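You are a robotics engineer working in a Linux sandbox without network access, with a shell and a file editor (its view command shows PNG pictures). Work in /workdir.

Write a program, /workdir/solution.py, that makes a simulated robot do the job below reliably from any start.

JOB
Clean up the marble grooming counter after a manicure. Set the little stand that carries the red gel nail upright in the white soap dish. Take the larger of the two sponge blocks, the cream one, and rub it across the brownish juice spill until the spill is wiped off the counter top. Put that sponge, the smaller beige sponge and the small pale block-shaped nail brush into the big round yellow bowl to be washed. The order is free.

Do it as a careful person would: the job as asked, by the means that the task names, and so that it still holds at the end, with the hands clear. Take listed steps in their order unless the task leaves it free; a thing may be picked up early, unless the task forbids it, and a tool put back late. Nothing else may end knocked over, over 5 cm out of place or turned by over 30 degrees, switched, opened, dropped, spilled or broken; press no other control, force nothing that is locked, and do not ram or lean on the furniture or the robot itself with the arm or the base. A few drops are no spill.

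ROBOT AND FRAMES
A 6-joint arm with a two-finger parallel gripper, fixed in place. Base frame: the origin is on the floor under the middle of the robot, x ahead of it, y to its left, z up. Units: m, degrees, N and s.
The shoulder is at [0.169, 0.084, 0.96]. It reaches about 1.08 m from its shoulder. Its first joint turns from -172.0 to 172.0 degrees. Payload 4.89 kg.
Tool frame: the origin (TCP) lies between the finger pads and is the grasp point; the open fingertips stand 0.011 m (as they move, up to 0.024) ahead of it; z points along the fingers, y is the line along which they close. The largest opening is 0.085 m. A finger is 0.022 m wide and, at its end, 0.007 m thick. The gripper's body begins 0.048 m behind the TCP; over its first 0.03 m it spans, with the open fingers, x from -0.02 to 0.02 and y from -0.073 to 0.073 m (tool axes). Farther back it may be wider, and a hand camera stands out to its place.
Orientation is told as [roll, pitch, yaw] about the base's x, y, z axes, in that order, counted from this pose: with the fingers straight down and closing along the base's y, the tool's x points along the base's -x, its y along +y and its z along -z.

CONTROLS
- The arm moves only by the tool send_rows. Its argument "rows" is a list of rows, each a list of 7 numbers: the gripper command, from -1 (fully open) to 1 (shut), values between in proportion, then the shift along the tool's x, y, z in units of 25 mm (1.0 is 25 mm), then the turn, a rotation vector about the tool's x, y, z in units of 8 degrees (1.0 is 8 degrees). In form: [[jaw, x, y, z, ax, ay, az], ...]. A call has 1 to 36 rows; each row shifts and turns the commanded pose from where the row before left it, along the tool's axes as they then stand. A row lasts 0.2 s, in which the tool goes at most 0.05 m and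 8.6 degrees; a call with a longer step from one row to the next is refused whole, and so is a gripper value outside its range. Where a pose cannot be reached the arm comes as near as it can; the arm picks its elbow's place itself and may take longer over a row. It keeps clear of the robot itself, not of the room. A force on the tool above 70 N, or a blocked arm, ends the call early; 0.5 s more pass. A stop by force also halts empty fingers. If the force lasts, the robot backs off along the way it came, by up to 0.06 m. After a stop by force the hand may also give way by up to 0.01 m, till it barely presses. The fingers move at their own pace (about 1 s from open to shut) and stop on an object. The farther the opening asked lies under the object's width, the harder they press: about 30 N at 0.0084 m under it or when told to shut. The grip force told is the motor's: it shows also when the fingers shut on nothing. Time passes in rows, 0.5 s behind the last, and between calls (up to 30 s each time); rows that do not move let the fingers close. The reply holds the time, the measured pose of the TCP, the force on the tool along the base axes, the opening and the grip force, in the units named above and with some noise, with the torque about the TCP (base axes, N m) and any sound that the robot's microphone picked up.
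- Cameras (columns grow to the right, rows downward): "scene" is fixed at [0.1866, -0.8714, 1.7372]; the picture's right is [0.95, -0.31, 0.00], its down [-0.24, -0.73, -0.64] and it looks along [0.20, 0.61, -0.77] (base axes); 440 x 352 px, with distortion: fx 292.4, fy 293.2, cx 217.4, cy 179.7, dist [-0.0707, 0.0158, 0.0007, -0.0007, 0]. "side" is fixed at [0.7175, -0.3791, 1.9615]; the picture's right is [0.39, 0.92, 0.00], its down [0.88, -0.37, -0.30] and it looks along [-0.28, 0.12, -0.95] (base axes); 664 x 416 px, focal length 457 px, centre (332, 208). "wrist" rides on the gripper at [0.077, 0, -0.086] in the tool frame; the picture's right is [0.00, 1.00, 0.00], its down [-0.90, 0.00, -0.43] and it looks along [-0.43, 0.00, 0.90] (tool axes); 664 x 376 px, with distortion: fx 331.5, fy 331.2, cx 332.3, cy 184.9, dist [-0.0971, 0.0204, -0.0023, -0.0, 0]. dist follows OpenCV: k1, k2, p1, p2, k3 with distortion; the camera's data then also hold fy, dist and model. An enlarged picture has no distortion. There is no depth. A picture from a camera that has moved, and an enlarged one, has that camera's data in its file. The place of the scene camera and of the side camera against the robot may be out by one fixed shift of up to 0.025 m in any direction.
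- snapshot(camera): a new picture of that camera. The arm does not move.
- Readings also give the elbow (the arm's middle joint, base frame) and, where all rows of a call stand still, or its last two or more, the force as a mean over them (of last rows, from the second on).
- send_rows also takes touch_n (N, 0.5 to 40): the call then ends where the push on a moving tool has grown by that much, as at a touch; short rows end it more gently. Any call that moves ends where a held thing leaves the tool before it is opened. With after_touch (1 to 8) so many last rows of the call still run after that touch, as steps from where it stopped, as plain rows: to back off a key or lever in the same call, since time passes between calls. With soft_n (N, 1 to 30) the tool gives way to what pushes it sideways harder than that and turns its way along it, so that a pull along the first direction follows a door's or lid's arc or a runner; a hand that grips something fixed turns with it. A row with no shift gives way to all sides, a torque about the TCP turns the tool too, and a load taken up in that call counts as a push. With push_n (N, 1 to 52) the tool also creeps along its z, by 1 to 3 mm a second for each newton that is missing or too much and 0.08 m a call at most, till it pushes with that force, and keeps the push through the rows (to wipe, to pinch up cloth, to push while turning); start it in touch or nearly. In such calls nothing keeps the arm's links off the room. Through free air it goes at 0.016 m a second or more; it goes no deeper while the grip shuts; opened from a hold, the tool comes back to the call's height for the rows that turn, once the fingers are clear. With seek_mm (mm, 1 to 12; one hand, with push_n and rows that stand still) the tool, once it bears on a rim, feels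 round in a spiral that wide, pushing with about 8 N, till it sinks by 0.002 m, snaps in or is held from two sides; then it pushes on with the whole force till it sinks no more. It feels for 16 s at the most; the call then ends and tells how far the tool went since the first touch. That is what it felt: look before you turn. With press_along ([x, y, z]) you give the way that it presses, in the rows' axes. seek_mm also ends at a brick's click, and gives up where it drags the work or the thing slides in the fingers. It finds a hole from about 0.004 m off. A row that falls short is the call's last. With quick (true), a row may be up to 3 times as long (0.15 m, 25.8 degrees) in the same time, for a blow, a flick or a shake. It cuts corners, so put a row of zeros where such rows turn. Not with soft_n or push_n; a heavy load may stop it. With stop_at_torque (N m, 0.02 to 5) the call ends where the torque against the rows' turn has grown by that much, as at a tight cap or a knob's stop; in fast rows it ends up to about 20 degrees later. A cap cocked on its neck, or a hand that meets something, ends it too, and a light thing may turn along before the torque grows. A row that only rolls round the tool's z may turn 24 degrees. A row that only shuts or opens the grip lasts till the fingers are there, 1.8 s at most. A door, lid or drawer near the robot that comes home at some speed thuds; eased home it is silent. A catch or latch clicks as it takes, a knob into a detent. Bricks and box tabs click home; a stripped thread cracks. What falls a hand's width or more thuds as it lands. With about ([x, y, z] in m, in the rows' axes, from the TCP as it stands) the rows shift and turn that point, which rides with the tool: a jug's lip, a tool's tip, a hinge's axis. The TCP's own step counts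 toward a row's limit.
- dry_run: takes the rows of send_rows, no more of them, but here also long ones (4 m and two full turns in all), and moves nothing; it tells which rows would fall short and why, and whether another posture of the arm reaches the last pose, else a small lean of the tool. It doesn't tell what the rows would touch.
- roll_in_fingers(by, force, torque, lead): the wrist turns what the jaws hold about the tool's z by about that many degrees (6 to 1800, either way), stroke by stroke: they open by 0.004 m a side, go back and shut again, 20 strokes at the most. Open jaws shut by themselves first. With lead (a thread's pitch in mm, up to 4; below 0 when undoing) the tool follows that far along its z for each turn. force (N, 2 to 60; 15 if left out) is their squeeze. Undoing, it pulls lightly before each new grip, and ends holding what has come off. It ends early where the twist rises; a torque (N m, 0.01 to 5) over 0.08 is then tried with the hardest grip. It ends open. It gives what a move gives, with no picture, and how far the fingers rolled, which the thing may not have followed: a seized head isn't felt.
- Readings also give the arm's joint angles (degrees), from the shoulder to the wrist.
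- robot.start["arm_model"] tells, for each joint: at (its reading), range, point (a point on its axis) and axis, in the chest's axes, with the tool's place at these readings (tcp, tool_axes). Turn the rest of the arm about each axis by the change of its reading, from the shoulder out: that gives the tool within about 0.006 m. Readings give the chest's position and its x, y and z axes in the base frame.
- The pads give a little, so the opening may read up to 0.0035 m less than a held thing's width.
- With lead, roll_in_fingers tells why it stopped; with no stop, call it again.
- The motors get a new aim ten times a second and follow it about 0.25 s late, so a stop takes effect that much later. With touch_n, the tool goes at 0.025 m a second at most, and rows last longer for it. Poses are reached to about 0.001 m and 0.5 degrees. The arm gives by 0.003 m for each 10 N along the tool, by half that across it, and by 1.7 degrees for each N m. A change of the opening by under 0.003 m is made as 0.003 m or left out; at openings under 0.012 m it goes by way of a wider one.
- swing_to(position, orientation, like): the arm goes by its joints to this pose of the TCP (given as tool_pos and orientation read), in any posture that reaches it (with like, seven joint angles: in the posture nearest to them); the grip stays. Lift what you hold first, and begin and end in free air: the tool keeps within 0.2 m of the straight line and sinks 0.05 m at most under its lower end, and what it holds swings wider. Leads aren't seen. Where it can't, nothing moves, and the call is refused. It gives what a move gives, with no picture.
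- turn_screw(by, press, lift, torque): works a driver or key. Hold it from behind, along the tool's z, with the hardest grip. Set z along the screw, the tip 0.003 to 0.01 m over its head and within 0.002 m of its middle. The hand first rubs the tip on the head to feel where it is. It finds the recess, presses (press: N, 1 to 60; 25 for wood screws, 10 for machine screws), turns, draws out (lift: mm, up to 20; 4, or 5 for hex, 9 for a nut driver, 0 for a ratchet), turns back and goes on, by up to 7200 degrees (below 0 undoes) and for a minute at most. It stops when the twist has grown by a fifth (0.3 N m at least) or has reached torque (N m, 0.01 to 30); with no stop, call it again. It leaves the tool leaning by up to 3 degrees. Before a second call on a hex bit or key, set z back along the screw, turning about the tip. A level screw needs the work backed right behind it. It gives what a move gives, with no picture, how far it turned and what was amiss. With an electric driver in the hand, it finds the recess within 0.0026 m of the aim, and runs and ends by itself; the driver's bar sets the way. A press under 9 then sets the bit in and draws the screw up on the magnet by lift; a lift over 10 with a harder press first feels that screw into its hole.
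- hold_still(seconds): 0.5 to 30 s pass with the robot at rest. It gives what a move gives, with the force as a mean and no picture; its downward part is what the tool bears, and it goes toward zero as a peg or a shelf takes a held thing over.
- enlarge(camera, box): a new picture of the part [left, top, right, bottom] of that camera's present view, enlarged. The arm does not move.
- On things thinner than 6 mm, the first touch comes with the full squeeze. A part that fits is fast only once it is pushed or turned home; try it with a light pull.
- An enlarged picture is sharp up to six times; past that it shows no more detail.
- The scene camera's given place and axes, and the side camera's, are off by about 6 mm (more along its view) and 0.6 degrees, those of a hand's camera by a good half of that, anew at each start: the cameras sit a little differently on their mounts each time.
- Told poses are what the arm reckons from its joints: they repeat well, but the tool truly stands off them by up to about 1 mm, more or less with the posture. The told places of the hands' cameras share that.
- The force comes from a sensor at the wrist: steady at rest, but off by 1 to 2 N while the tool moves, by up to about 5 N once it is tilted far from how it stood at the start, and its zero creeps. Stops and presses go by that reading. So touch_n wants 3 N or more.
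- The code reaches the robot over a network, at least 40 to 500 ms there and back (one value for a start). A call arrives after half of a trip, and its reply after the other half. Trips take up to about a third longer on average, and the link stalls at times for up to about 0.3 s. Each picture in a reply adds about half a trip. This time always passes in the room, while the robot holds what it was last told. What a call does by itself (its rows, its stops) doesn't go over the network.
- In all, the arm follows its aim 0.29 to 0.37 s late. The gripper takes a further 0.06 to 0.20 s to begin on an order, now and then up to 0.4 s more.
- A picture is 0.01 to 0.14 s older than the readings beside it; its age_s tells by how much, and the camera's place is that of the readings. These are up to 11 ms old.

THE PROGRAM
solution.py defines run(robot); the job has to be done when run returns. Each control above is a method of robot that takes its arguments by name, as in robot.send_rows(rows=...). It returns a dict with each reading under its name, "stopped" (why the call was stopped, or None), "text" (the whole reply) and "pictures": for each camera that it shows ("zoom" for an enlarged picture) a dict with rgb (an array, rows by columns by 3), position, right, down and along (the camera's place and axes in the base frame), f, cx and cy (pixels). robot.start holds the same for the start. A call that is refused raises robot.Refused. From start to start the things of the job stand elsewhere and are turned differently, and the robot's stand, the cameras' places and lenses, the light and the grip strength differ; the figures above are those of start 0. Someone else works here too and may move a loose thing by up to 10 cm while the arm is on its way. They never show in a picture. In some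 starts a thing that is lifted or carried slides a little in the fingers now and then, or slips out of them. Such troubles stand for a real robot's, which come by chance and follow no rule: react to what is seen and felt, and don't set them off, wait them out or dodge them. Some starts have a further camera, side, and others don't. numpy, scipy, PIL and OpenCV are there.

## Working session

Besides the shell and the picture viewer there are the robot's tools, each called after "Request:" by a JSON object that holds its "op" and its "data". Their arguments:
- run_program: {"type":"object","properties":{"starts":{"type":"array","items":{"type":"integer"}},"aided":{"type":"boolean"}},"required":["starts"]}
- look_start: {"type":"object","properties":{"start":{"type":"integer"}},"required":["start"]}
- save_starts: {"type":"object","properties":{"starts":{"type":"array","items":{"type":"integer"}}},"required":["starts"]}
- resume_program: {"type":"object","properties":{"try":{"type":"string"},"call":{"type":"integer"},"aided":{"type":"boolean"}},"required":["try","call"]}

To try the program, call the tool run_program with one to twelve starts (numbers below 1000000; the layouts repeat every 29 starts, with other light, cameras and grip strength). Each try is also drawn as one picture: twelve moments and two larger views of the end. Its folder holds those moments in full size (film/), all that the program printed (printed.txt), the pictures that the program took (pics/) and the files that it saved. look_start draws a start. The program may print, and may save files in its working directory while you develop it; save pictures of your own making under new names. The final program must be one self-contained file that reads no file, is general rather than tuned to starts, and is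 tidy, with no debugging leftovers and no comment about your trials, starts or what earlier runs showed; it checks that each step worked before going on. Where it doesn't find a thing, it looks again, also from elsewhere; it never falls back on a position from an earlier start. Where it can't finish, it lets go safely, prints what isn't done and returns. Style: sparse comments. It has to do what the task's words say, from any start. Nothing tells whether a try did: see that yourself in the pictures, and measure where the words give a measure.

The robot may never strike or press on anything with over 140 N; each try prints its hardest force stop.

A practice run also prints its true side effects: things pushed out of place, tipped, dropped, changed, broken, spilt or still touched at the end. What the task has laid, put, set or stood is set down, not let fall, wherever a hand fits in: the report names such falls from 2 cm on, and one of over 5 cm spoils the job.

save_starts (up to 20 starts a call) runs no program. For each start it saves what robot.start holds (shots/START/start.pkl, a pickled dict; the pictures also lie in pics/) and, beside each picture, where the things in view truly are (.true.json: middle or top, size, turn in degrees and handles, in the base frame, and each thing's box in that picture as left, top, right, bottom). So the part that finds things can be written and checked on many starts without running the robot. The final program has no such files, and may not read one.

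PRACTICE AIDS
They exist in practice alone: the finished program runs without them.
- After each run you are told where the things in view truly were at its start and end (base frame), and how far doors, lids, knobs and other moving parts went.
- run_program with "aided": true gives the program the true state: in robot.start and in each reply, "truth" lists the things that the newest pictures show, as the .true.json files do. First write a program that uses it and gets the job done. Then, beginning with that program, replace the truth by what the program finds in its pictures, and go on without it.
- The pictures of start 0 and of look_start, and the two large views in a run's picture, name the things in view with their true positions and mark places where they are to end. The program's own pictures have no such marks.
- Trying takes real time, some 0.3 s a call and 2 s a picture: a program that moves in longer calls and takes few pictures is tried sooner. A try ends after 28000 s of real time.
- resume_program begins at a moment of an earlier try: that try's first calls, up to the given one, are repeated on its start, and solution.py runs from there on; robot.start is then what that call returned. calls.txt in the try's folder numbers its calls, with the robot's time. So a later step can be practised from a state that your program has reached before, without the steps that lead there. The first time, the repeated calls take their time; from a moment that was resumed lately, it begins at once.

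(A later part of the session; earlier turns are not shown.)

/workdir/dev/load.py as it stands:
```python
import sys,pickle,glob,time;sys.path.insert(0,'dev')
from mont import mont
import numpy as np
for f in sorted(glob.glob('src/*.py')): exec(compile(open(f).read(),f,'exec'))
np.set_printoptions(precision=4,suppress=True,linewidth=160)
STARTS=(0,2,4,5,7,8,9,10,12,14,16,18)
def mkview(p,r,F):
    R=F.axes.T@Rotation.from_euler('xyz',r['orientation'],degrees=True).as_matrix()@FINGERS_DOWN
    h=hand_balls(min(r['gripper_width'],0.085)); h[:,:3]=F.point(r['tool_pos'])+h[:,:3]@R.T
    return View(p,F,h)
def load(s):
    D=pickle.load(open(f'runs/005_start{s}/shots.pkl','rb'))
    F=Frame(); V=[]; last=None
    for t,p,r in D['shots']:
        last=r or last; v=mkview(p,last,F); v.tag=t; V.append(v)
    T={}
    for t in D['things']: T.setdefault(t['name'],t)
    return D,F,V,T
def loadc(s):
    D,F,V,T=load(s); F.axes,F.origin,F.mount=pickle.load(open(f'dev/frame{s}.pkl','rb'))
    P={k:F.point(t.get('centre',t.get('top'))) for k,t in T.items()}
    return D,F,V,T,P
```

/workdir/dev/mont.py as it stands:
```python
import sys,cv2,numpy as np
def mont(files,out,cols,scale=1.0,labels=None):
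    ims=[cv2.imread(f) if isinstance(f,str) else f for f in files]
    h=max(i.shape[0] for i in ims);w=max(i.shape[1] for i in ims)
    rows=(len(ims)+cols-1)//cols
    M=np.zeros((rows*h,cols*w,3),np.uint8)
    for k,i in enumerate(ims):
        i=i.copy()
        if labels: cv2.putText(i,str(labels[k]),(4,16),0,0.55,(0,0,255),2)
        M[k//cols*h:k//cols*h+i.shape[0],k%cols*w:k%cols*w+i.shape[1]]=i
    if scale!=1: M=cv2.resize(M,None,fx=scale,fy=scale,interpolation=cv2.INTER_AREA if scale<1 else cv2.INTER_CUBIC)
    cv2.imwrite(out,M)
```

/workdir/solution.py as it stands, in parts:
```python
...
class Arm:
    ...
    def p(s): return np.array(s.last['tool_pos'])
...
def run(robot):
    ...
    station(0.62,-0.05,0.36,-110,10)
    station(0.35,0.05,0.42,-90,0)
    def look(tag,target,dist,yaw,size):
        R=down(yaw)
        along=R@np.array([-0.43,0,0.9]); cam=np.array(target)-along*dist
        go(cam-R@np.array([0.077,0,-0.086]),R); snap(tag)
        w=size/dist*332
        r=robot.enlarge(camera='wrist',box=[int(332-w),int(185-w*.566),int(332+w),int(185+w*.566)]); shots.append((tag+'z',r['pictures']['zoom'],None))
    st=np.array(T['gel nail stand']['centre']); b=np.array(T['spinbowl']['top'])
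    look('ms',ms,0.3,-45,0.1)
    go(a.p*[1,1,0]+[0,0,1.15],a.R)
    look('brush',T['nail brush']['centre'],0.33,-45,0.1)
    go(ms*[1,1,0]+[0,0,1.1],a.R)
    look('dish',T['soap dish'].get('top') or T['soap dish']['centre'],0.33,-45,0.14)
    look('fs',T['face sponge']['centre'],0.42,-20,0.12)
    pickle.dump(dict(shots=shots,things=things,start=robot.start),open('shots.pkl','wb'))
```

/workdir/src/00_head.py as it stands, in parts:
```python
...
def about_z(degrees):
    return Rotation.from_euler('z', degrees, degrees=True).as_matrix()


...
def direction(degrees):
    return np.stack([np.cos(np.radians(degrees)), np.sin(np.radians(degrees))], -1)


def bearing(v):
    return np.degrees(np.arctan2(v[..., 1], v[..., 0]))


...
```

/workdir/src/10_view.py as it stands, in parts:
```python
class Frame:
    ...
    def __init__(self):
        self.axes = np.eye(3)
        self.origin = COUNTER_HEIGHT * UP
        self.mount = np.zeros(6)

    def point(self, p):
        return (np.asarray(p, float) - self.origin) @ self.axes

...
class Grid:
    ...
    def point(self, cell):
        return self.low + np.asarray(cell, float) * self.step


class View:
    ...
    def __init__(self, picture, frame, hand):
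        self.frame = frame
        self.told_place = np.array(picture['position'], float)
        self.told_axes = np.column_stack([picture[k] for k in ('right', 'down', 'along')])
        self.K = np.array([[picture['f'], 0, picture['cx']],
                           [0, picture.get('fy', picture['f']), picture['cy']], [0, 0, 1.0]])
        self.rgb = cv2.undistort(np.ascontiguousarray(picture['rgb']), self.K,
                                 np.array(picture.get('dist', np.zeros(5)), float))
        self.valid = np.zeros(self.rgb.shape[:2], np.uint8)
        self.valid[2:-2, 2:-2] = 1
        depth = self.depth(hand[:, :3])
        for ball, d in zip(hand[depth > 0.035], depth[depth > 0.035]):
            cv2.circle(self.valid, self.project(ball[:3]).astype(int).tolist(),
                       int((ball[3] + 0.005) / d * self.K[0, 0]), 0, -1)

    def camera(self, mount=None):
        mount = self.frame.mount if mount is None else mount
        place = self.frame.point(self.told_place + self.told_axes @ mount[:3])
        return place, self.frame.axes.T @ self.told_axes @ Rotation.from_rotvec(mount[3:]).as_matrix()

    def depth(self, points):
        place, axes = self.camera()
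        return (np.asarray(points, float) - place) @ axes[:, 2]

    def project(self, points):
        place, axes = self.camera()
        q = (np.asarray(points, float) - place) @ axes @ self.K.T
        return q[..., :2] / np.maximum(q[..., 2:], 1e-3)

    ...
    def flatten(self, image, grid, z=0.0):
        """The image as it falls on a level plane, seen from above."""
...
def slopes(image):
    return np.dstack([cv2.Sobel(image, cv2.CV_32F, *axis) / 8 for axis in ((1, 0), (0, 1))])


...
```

View /workdir/dev/m1.png

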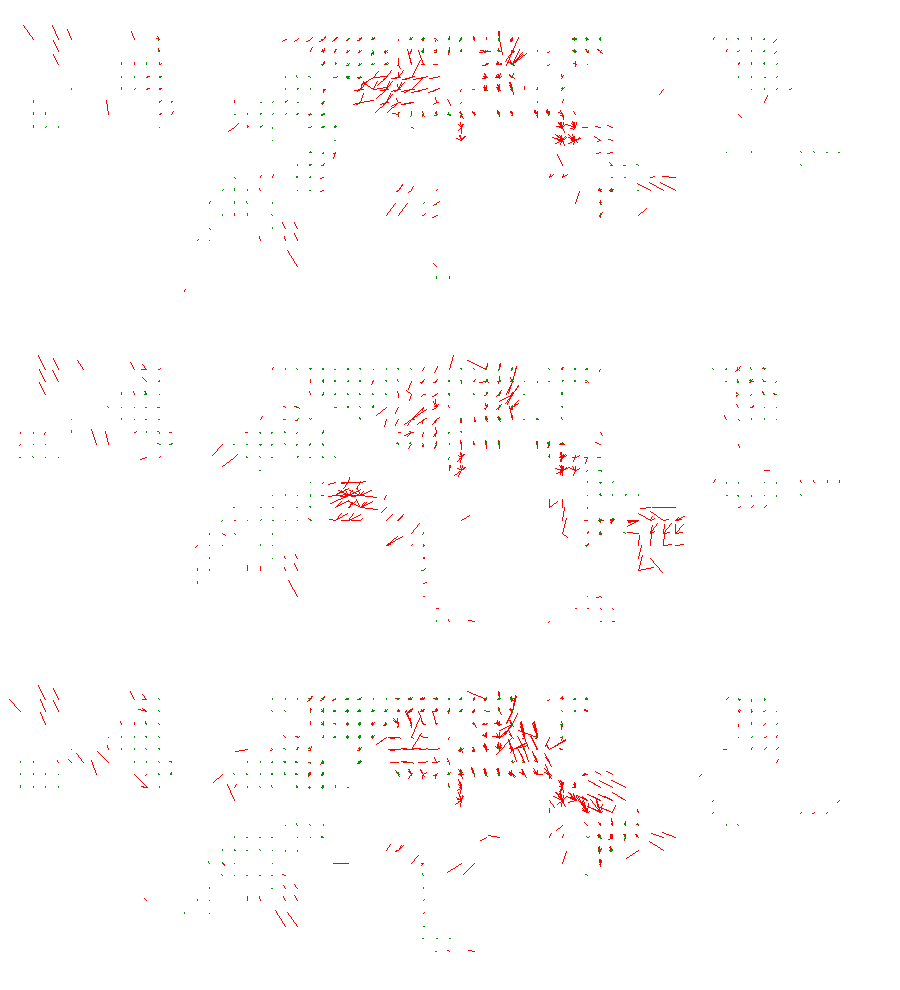

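```bash
cd /workdir && cat > dev/t7.py <<'E'
exec(open('dev/load.py').read())
def ring(r,z,c=(0,0),ry=None): 
    d=direction(np.arange(0,361,10)); return np.c_[d*[r,ry or r]+c,np.full(len(d),z)]
def rect(sx,sy,z,c=(0,0)): return np.array([[c[0]+a*sx/2,c[1]+b*sy/2,z] for a,b in ((1,1),(1,-1),(-1,-1),(-1,1),(1,1))])
def draw(v,curves,k=1.5):
    im=cv2.resize(v.rgb[...,::-1],None,fx=k,fy=k,interpolation=cv2.INTER_CUBIC)
    for c in curves:
        if (v.depth(c)>0.05).all(): cv2.polylines(im,[((v.project(c)+.5)*k*16-8).astype(np.int32)],False,(0,255,0),1,cv2.LINE_AA,4)
    return im
D,F,V,T,P=loadc(18)
m=P['makeup sponge']*[1,1,0]; e=np.array([m[0],m[1]+.125,0])
b=P['spinbowl']*[1,1,0]; d=P['soap dish']*[1,1,0]
C=[ring(.1,.089)+b,ring(.074,0)+b,ring(.068,.004)+b,ring(.045,.047,ry=.058)+d,ring(.03,.005,ry=.04)+d]
C+=[rect(.11,.12,z,(-.09,-.375))+e for z in (0,.178)]+[rect(.2,.21,z,(.15,-.305))+e for z in (0,.089)]+[rect(.24,.11,z,(.45,-.365))+e for z in (0,.06,.11)]+[rect(.02,.078,z,(-.12,-.31))+e for z in (.153,.278)]
C+=[ring(.015,.062,(.53,-.165))+e,np.array([[-.7,-.52,0],[.7,-.52,0]])+e]
out=[draw(V[i],C) for i in (3,4,5,6,7,8)]
mont(out,'dev/m1.png',2)
E
python3 dev/t7.py
```

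```text
(no output)
```

View /workdir/dev/m1.png

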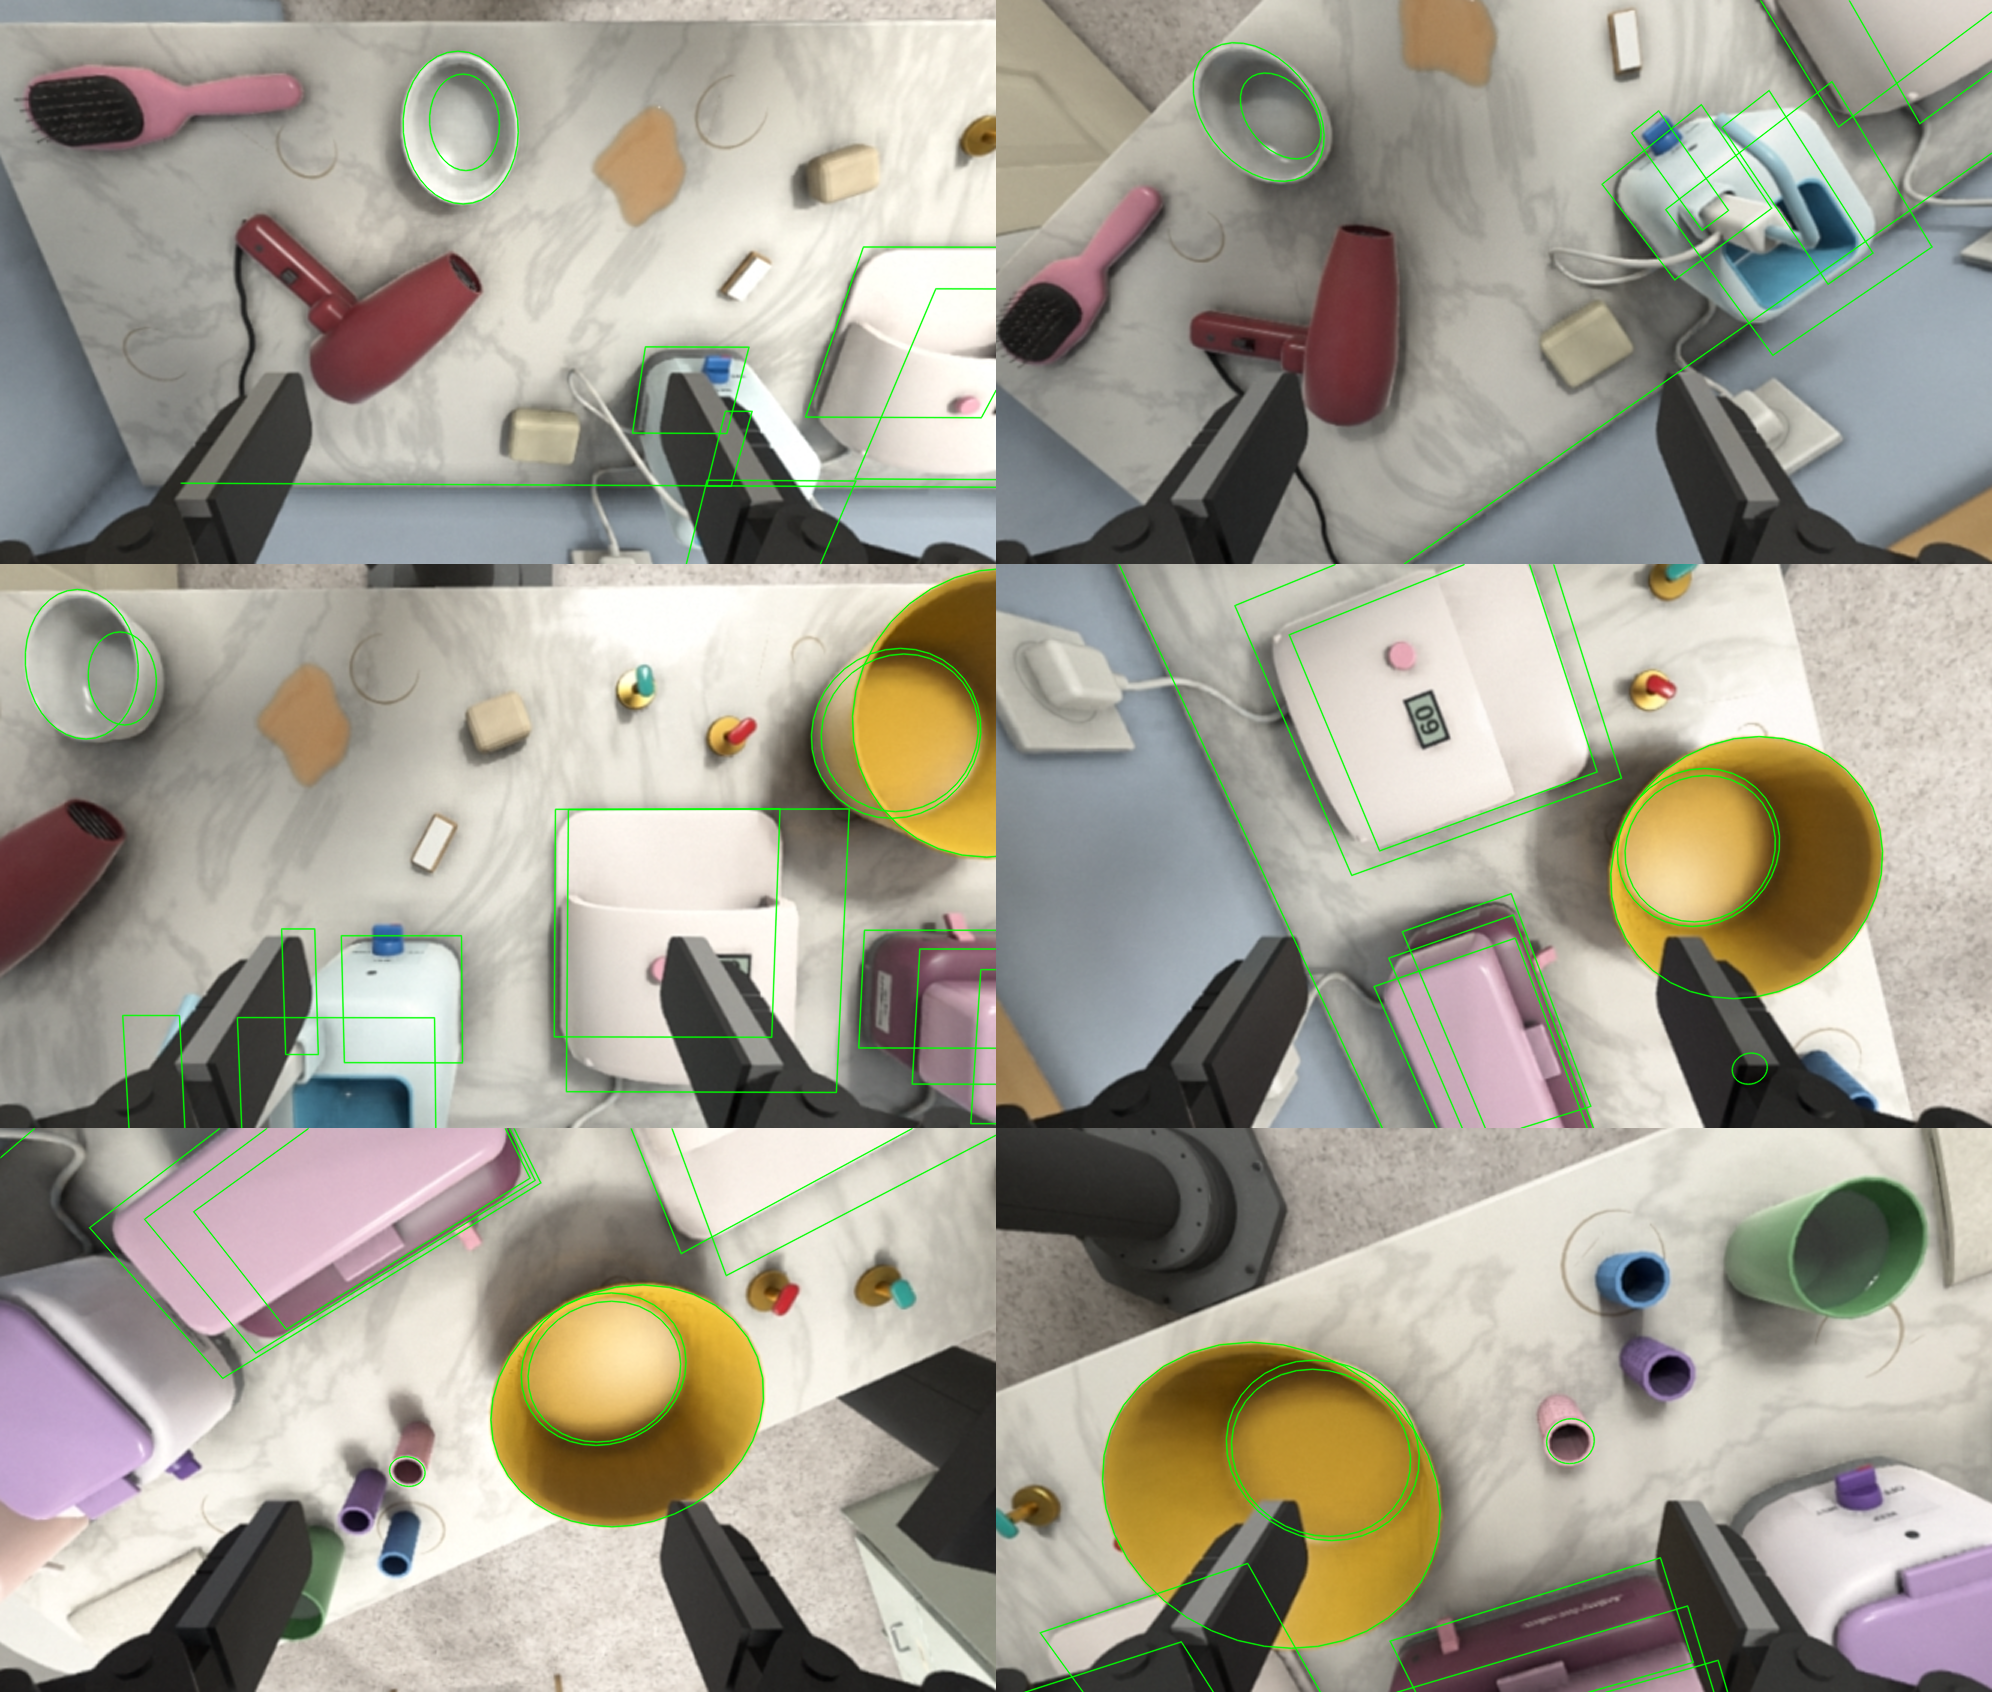

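```bash
cd /workdir
cat > src/20_find.py <<'E'
# Ranges of warmth, log(red / blue), and of greenness, both counted from the marble's tint.
COLOURS = {
    'beige': (0.07, 0.31, 0.005, 0.10),
    'brown': (0.26, 0.90, -0.05, 0.13),
    'yellow': (0.25, 3.0, 0.065, 1.0),
    'red': (0.62, 3.0, -2.0, -0.30),
    'teal': (-3.0, -0.35, 0.22, 2.0),
    'blue': (-3.0, -0.55, -0.15, 0.22),
    'pink': (-0.12, 0.38, -0.6, -0.08),
    'marble': (-0.22, 0.2, -0.06, 0.06),
}


def tint_of(view):
    logs = view.logs(0.7)
    return np.dstack([logs[..., 0] - logs[..., 2], logs[..., 1] - (logs[..., 0] + logs[..., 2]) / 2])


def marble_tint(views):
    grid, samples = Grid((-0.6, -0.45), (0.8, -0.02), 0.005), []
    for view in views:
        top = view.flatten(view.rgb, grid).max(-1)
        tint = view.flatten(tint_of(view), grid)[view.seen(grid) & (top > 80) & (top < 240)]
        samples.append(tint[(abs(tint[:, 0]) < 0.35) & (abs(tint[:, 1]) < 0.08)])
    return np.median(np.concatenate(samples), 0)


def colour_of(view, colour):
    """Per pixel, how well it fits the named colour, from 0 to 1."""
    if colour not in view.colours:
        tint, fit = tint_of(view) - view.frame.marble, 1.0
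        for values, low, high, soft in ((tint[..., 0], *COLOURS[colour][:2], 0.06),
                                        (tint[..., 1], *COLOURS[colour][2:], 0.03)):
            fit = np.minimum(fit, np.minimum(values - low, high - values) / soft + 0.5)
        view.colours[colour] = np.maximum(fit, 0).astype(np.float32)
    return view.colours[colour]


def disc(radius, *heights, at=(0, 0)):
    return np.array([(*(radius * d + at), z) for z in heights for d in direction(np.arange(0, 360, 12))])


def block(size, foot=0.0, bevel=0.0, at=(0, 0)):
    half = np.array(size) / 2
    signs = np.array(list(itertools.product((-1, 1), repeat=3)))
    corners = [signs * (half - bevel * (1 - axis)) for axis in (*np.eye(3), np.full(3, 0.58))]
    return np.concatenate(corners) + (*at, foot + half[2])


class Shape:
    """Convex coloured parts, listed from hindmost to foremost; the last coloured one is searched for."""

    def __init__(self, parts, period=180, tipped=(0, 0)):
        self.tipped = tipped
        turn = Rotation.from_euler('xy', tipped, degrees=True).as_matrix()
        points = np.concatenate([p for _, p in parts]) @ turn.T
        self.offset = -UP * points[:, 2].min() if any(tipped) else np.zeros(3)
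        self.turn = turn
        self.parts = [(colour, p @ turn.T + self.offset) for colour, p in parts]
        self.points = points + self.offset
        self.colours = list(dict.fromkeys(colour for colour, _ in parts if colour))
        self.key, key_points = [part for part in self.parts if part[0]][-1]
        self.level = key_points[:, 2].mean()
        self.radius = np.linalg.norm(self.points[:, :2], axis=1).max()
        self.period = period


class Found:
    def __init__(self, shape, place, yaw, score):
        self.shape, self.place, self.yaw, self.score = shape, np.array(place, float), yaw, score

    def world(self, points):
        return np.asarray(points, float) @ about_z(self.yaw).T + self.place

    @property
    def points(self):
        return self.world(self.shape.points)

    @property
    def middle(self):
        return self.world((self.shape.points.min(0) + self.shape.points.max(0)) / 2)


def sponge_shapes(length, width, height):
    sizes = ((length, width, height), (length, height, width), (width, height, length))
    return [Shape([('beige', block(size, bevel=0.007))]) for size in sizes]


def stand_parts(colour):
    nail = np.concatenate([disc(0.0066, 0.028, 0.032, at=(x, 0)) for x in (-0.0064, 0.0064)])
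    return [('yellow', disc(0.017, 0, 0.005)), ('yellow', disc(0.0045, 0.005, 0.028)), (colour, nail)]


def brush_shapes():
    back = ('brown', block((0.05, 0.024, 0.007), -0.0065, 0.002))
    bristles = (None, block((0.044, 0.018, 0.006), 0.0005))
    return [Shape([back, bristles], tipped=(1e-6, 0)), Shape([bristles, back], tipped=(180, 0)),
            Shape([bristles, back], 360, tipped=(90, 0))]


def stand_shapes():
    parts = stand_parts('red')
    crosswise = [(colour, points @ about_z(90).T) for colour, points in parts]
    return [Shape(parts), Shape(crosswise, 360, tipped=(0, 110)), Shape(parts, 360, tipped=(0, 98))]


SHAPES = {
    'bowl': [Shape([('yellow', np.concatenate([disc(0.074, 0), disc(0.1, 0.089)]))], 0)],
    'flosser': [Shape([('blue', block((0.024, 0.02, 0.024), 0.038, 0.006))], 0)],
    'lamp': [Shape([('pink', disc(0.0095, 0.089, 0.095))], 0)],
    'heater': [Shape([('pink', block((0.24, 0.11, 0.06), 0, 0.015)),
                      ('pink', block((0.225, 0.088, 0.068), 0.06, 0.015, at=(0, -0.01)))], 0)],
    'teal stand': [Shape(stand_parts('teal'))],
    'stand': stand_shapes(),
    'brush': brush_shapes(),
    'small sponge': sponge_shapes(0.044, 0.035, 0.028),
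    'large sponge': sponge_shapes(0.071, 0.054, 0.03),
}


def outline(canvas, pixels, value):
    cv2.fillConvexPoly(canvas, cv2.convexHull(np.round(pixels * 16).astype(np.int32)), value, shift=4)


def evidence(view, colour, hidden_by):
    """Per pixel +1 for the colour, -1 against it, and 0 where the hand or a like-coloured thing hides it."""
    known = view.valid.astype(np.float32)
    if hidden_by is not None and colour in ('yellow', 'brown', 'beige') and view.depth(hidden_by.points).min() > 0.02:
        outline(known, view.project(hidden_by.points), 0)
    return np.dstack([(2 * colour_of(view, colour) - 1) * known, known])


def match(looks, shape, centre, reach, step, yaws):
    """Best place and yaw near centre, by comparing the shape's drawing with each view."""
    rim = max(2, round(max(0.004, 0.2 * shape.radius) / step))
    slack, level = int(np.ceil(reach / step)), centre[2] + shape.level
    total, weight = np.zeros((2, len(yaws), 2 * slack + 1, 2 * slack + 1), np.float32)
    for view, maps in looks:
        eye = view.camera()[0] - centre
        parts = [[points @ about_z(yaw).T for _, points in shape.parts] for yaw in yaws]
        parts = [[(eye + (p - eye) * (shape.level - eye[2]) / (p[:, 2:] - eye[2]))[:, :2] / step for p in drawing]
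                 for drawing in parts]
        half = int(max(abs(p).max() for drawing in parts for p in drawing)) + rim + 1
        if half > 150:
            continue
        grid = Grid(centre - (half + slack) * step, centre + (half + slack + 0.5) * step, step)
        flats = {colour: cv2.split(view.flatten(maps[colour], grid, level)) for colour in shape.colours}
        for i, drawing in enumerate(parts):
            labels = np.zeros((2 * half + 1,) * 2, np.uint8)
            for (colour, _), pixels in zip(shape.parts, drawing):
                outline(labels, pixels + half, shape.colours.index(colour) + 1 if colour else 99)
            for label, colour in enumerate(shape.colours, 1):
                inside = labels == label
                near = cv2.dilate(inside.view(np.uint8), cv2.getStructuringElement(cv2.MORPH_ELLIPSE, (2 * rim + 1,) * 2))
                outside = ((near > 0) | (labels == 99)) & ~inside
                pattern = (inside / max(inside.sum(), 1) - outside / max(outside.sum(), 1)).astype(np.float32)
                share = (2 if colour == shape.key else 1) / (len(shape.colours) + 1) / 2
                total[i] += share * cv2.matchTemplate(flats[colour][0], pattern, cv2.TM_CCORR)
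                weight[i] += share * cv2.matchTemplate(flats[colour][1], abs(pattern), cv2.TM_CCORR)
    score = total / np.maximum(weight, 0.75)
    i, row, col = np.unravel_index(score.argmax(), score.shape)
    return Found(shape, centre + np.array([col - slack, row - slack, 0]) * step, yaws[i], float(score.max()))


def find(views, shapes, low, high, sees, hidden_by=None, z=0.0):
    """Best fit of any of the shapes between the corners low and high."""
    colours = {colour for shape in shapes for colour in shape.colours}
    looks = [(view, {colour: evidence(view, colour, hidden_by) for colour in colours}) for view in views]
    fits = []
    for shape in shapes:
        reach, step = max(0.03, 0.7 * shape.radius), max(0.0015, shape.radius / 20)
        tiles = Grid(low, np.array(high) + 2 * reach, reach / 10)
        shown = sum(view.flatten(maps[shape.key][..., 0], tiles, z + shape.level) > 0.2 for view, maps in looks)
        cells = np.argwhere(shown >= (2 if len(views) > 3 else 1))[:, ::-1]
        yaws = np.arange(0, shape.period or 1, 22.5)
        for tile, count in zip(*np.unique((cells + 10) // 20, axis=0, return_counts=True)):
            centre = np.append(tiles.point(tile * 20), z)
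            spot = np.append(tiles.point(cells[((cells + 10) // 20 == tile).all(1)].mean(0)), z + shape.level)
            chosen = [look for look in looks if sees(look[0], spot)]
            if count >= 3 and chosen:
                fits.append(match(chosen, shape, centre, 1.2 * reach, step, yaws))
    best = None
    for fit in sorted(fits, key=lambda fit: -fit.score)[:4]:
        shape = fit.shape
        chosen = [look for look in looks if sees(look[0], fit.place + shape.level * UP)]
        for step, turn in ((max(0.001, shape.radius / 40), 4.0), (max(0.0005, shape.radius / 100), 1.0)):
            yaws = fit.yaw + turn * np.arange(-3, 4) if shape.period else [0.0]
            fit = match(chosen, shape, fit.place, 8 * step, step, yaws)
        fit.score -= 0.05 * (shape is not shapes[0])
        if best is None or fit.score > best.score:
            best = fit
    return best


DISH = Shape([('marble', np.concatenate([disc(1, 0) * (0.042, 0.033, 0), disc(1, 0.047) * (0.058, 0.045, 1)]))])


def find_dish(views, low, high):
    """The white dish hardly differs from the marble, so it is found by the oval edge of its rim."""
    def fit(low, high, step, yaws):
        half = int(0.06 / step) + 3
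        grid = Grid(np.array(low[:2]) - half * step, np.array(high[:2]) + half * step, step)
        edges, known = np.zeros(grid.size[::-1], complex), 0.0
        for view in views:
            seen = view.seen(grid, 0.047, 2) & (np.linalg.norm(grid.point(grid.cells) - view.camera()[0][:2], axis=-1) < 0.45)
            slope = slopes(view.flatten(view.logs(0.7 + 200 * step).mean(-1), grid, 0.047)) @ (1, 1j) / step
            white = view.flatten(colour_of(view, 'marble'), grid, 0.047)
            edges += seen * white * slope ** 2 / (abs(slope) ** 2 + 8 ** 2)
            known = known + seen.astype(np.float32)
        best = Found(DISH, np.zeros(3), 0, -1)
        y, x = np.mgrid[-half:half + 1, -half:half + 1] * step
        for yaw in yaws:
            local = (x + 1j * y) * np.exp(-1j * np.radians(yaw))
            normal = local.real / 0.0578 ** 2 + 1j * local.imag / 0.045 ** 2 + 1e-9
            gap = (np.hypot(local.real / 0.0578, local.imag / 0.045) - 1) * 0.05
            band = np.exp(-(gap / step) ** 2)
            pattern = band * (normal / abs(normal) * np.exp(1j * np.radians(yaw))) ** 2 / band.sum()
            total, more, weight = (cv2.matchTemplate(a.astype(np.float32), b.astype(np.float32), cv2.TM_CCORR) for a, b in (
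                (edges.real, pattern.real), (edges.imag, pattern.imag), (known, abs(pattern))))
            _, score, _, cell = cv2.minMaxLoc((total + more) / np.maximum(weight, min(len(views), 2) * 0.8))
            if score > best.score:
                best = Found(DISH, np.append(grid.point(np.array(cell) + half), 0), yaw, score)
        return best

    rough = fit(low, high, 0.002, np.arange(0, 180, 12))
    return fit(rough.place - 0.005, rough.place + 0.005, 0.001, rough.yaw + np.arange(-9, 10, 3))
E
sed -i 's/        self.frame = frame$/        self.frame, self.colours = frame, {}/; s/        self.mount = np.zeros(6)/        self.mount = np.zeros(6)\n        self.marble = np.zeros(2)/' src/10_view.py
cat > dev/t8.py <<'E'
exec(open('dev/load.py').read())
def sees(v,p):
    u=v.project(p); return 5<u[0]<659 and 5<u[1]<371 and v.valid[int(u[1]),int(u[0])] and np.hypot(*(p-v.camera()[0])[:2])<0.5
NAMES={'bowl':'spinbowl','stand':'gel nail stand','brush':'nail brush','small sponge':'makeup sponge','large sponge':'face sponge','flosser':'flosser dial','lamp':'nail lamp button','heater':'roller heater'}
for s in [int(a) for a in sys.argv[1:]] or STARTS:
    D,F,V,T,P=loadc(s); S=V[:10]
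    F.marble=marble_tint(S); print(s,F.marble,np.ptp([marble_tint([v]) for v in V[3:10]],axis=0))
    bowl=None
    def sees2(v,p):
        if not sees(v,p): return False
        if bowl is None: return True
        q=np.linspace(p,v.camera()[0],80)-bowl.place
        return not ((q[:,2]<.089)&(np.hypot(q[:,0],q[:,1])<.074+q[:,2]*.29)).any()
    for n in list(SHAPES)+['dish']:
        t0=time.time()
        f=find_dish(S,(-.6,-.45),(.8,-.04)) if n=='dish' else find(S,SHAPES[n],(-.6,-.5),(.85,0),sees2,bowl)
        if n=='bowl': bowl=f
        k=NAMES.get(n,'soap dish' if n=='dish' else None)
        e=((f.place-P[k])[:2]*1000).round(1) if k in P else (f.place-P['makeup sponge'])[:2].round(3)
        y=round((f.yaw+bearing(F.axes[:,0])-T[k]['yaw']+90)%180-90) if k in T and 'yaw' in T[k] and f.shape.period else ''
        print(f'  {n[:7]}{SHAPES[n].index(f.shape) if n!="dish" else ""} {f.score:.2f} {e} {y} {time.time()-t0:.0f}s',end=';')
    print()
E
python3 dev/t8.py 0 4 10 14
```

```text
0 [0.0268 0.0093] [0.0188 0.0022]
  bowl0 0.00 [-10.6  -6.3]  0s;  flosser0 0.77 [0.9 0.2]  0s;  lamp0 0.84 [ 0.5 -0.4]  0s;  heater0 0.28 [ 0.469 -0.168]  0s;  teal st0 0.66 [0.121 0.029]  0s;  stand0 0.71 [ 0.6 -0.7] 87 1s;  brush1 0.37 [-115.3  -32.3] 29 2s;  small s0 0.62 [8.6 2.7]  2s;  large s0 0.68 [1.3 0.4]  5s;  dish 0.85 [ 1.7 -1.7] 3 0s;
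4 [ 0.1325 -0.0031] [0.0228 0.0031]
  bowl0 0.00 [-9.8 -7.8]  0s;  flosser0 0.74 [-0.7 -0.2]  0s;  lamp0 0.85 [-0.7 -0.9]  0s;  heater0 0.90 [-1.4  1. ]  0s;  teal st0 0.66 [0.119 0.03 ]  1s;  stand0 0.49 [-0.3 -0. ] 89 3s;  brush0 0.60 [-1.6 -0.1] 0 1s;  small s0 0.64 [6.9 2.8]  2s;  large s0 0.58 [1.8 5.7]  3s;  dish 0.86 [-2.   0.9] -3 0s;
10 [0.0949 0.0171] [0.0162 0.0054]
  bowl0 0.95 [1.1 0.3]  0s;  flosser0 0.75 [1.9 0.7]  0s;  lamp0 0.85 [1.4 1. ]  0s;  heater0 0.92 [-0.1  1.3]  0s;  teal st0 0.69 [0.12 0.03]  0s;  stand0 0.59 [1.4 1.5] -89 0s;  brush2 0.54 [353.  -32.1] -54 1s;  small s0 0.64 [8.3 2.9]  3s;  large s0 0.59 [1.9 3.4]  5s;  dish 0.81 [ 1.9 -1.8] -6 0s;
14 [0.1564 0.0091] [0.0213 0.0033]
  bowl0 0.96 [-2.4 -0.1]  0s;  flosser0 0.74 [-0.5  2.8]  0s;  lamp0 0.86 [-0.6  1.9]  0s;  heater0 0.90 [-0.8  3.7]  0s;  teal st0 0.69 [0.118 0.031]  1s;  stand0 0.67 [-0.4  1.2] 85 2s;  brush1 -0.05 [429.1  68.4] 52 2s;  small s0 0.64 [7.  4.5]  2s;  large s0 0.62 [-11.4   5.3]  4s;  dish 0.81 [0.3 2.1] -6 0s;
```

```bash
cd /workdir && sed -i 's/        if half > 150:/        if half * step > 2 * shape.radius + 0.05:/' src/20_find.py && cat >> dev/load.py <<'E'
def overlay(v,founds,im=None,k=1):
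    im=cv2.resize(v.rgb[...,::-1],None,fx=k,fy=k,interpolation=cv2.INTER_CUBIC) if im is None else im
    for f in founds:
        for c,p in f.shape.parts:
            q=f.world(p)
            if v.depth(q).min()>.02: cv2.polylines(im,[cv2.convexHull((((v.project(q)+.5)*k-.5)*16).astype(np.int32))],True,(0,255,0),1,cv2.LINE_AA,4)
    return im
def true_found(F,T,k,shape):
    t=T[k]; p=F.point(t['centre'])*[1,1,0]
    if 'corners' in t:
        c=F.point(t['corners']); e=max((c[1]-c[0],c[2]-c[1]),key=np.linalg.norm); yaw=bearing(e)
    else: yaw=t['yaw']-bearing(F.axes[:,0])+(90 if 'nail s' in k else 0)
    return Found(shape,p,yaw,1)
E
cat > dev/t9.py <<'E'
exec(open('dev/load.py').read())
out=[]
for s in (14,4):
    D,F,V,T,P=loadc(s); F.marble=marble_tint(V[:10])
    fs=[true_found(F,T,k,SHAPES[n][0]) for n,k in {'stand':'gel nail stand','brush':'nail brush','small sponge':'makeup sponge','large sponge':'face sponge'}.items()]
    for v in V:
        if v.tag in('msz','brushz','fsz'):
            out.append(overlay(v,fs)[:,130:530]); 
            out.append((np.dstack([colour_of(v,c) for c in ('yellow','beige','brown')])*255).astype(np.uint8)[:,130:530])
mont(out,'dev/m1.png',4)
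E
python3 dev/t9.py
```

```text
(no output)
```

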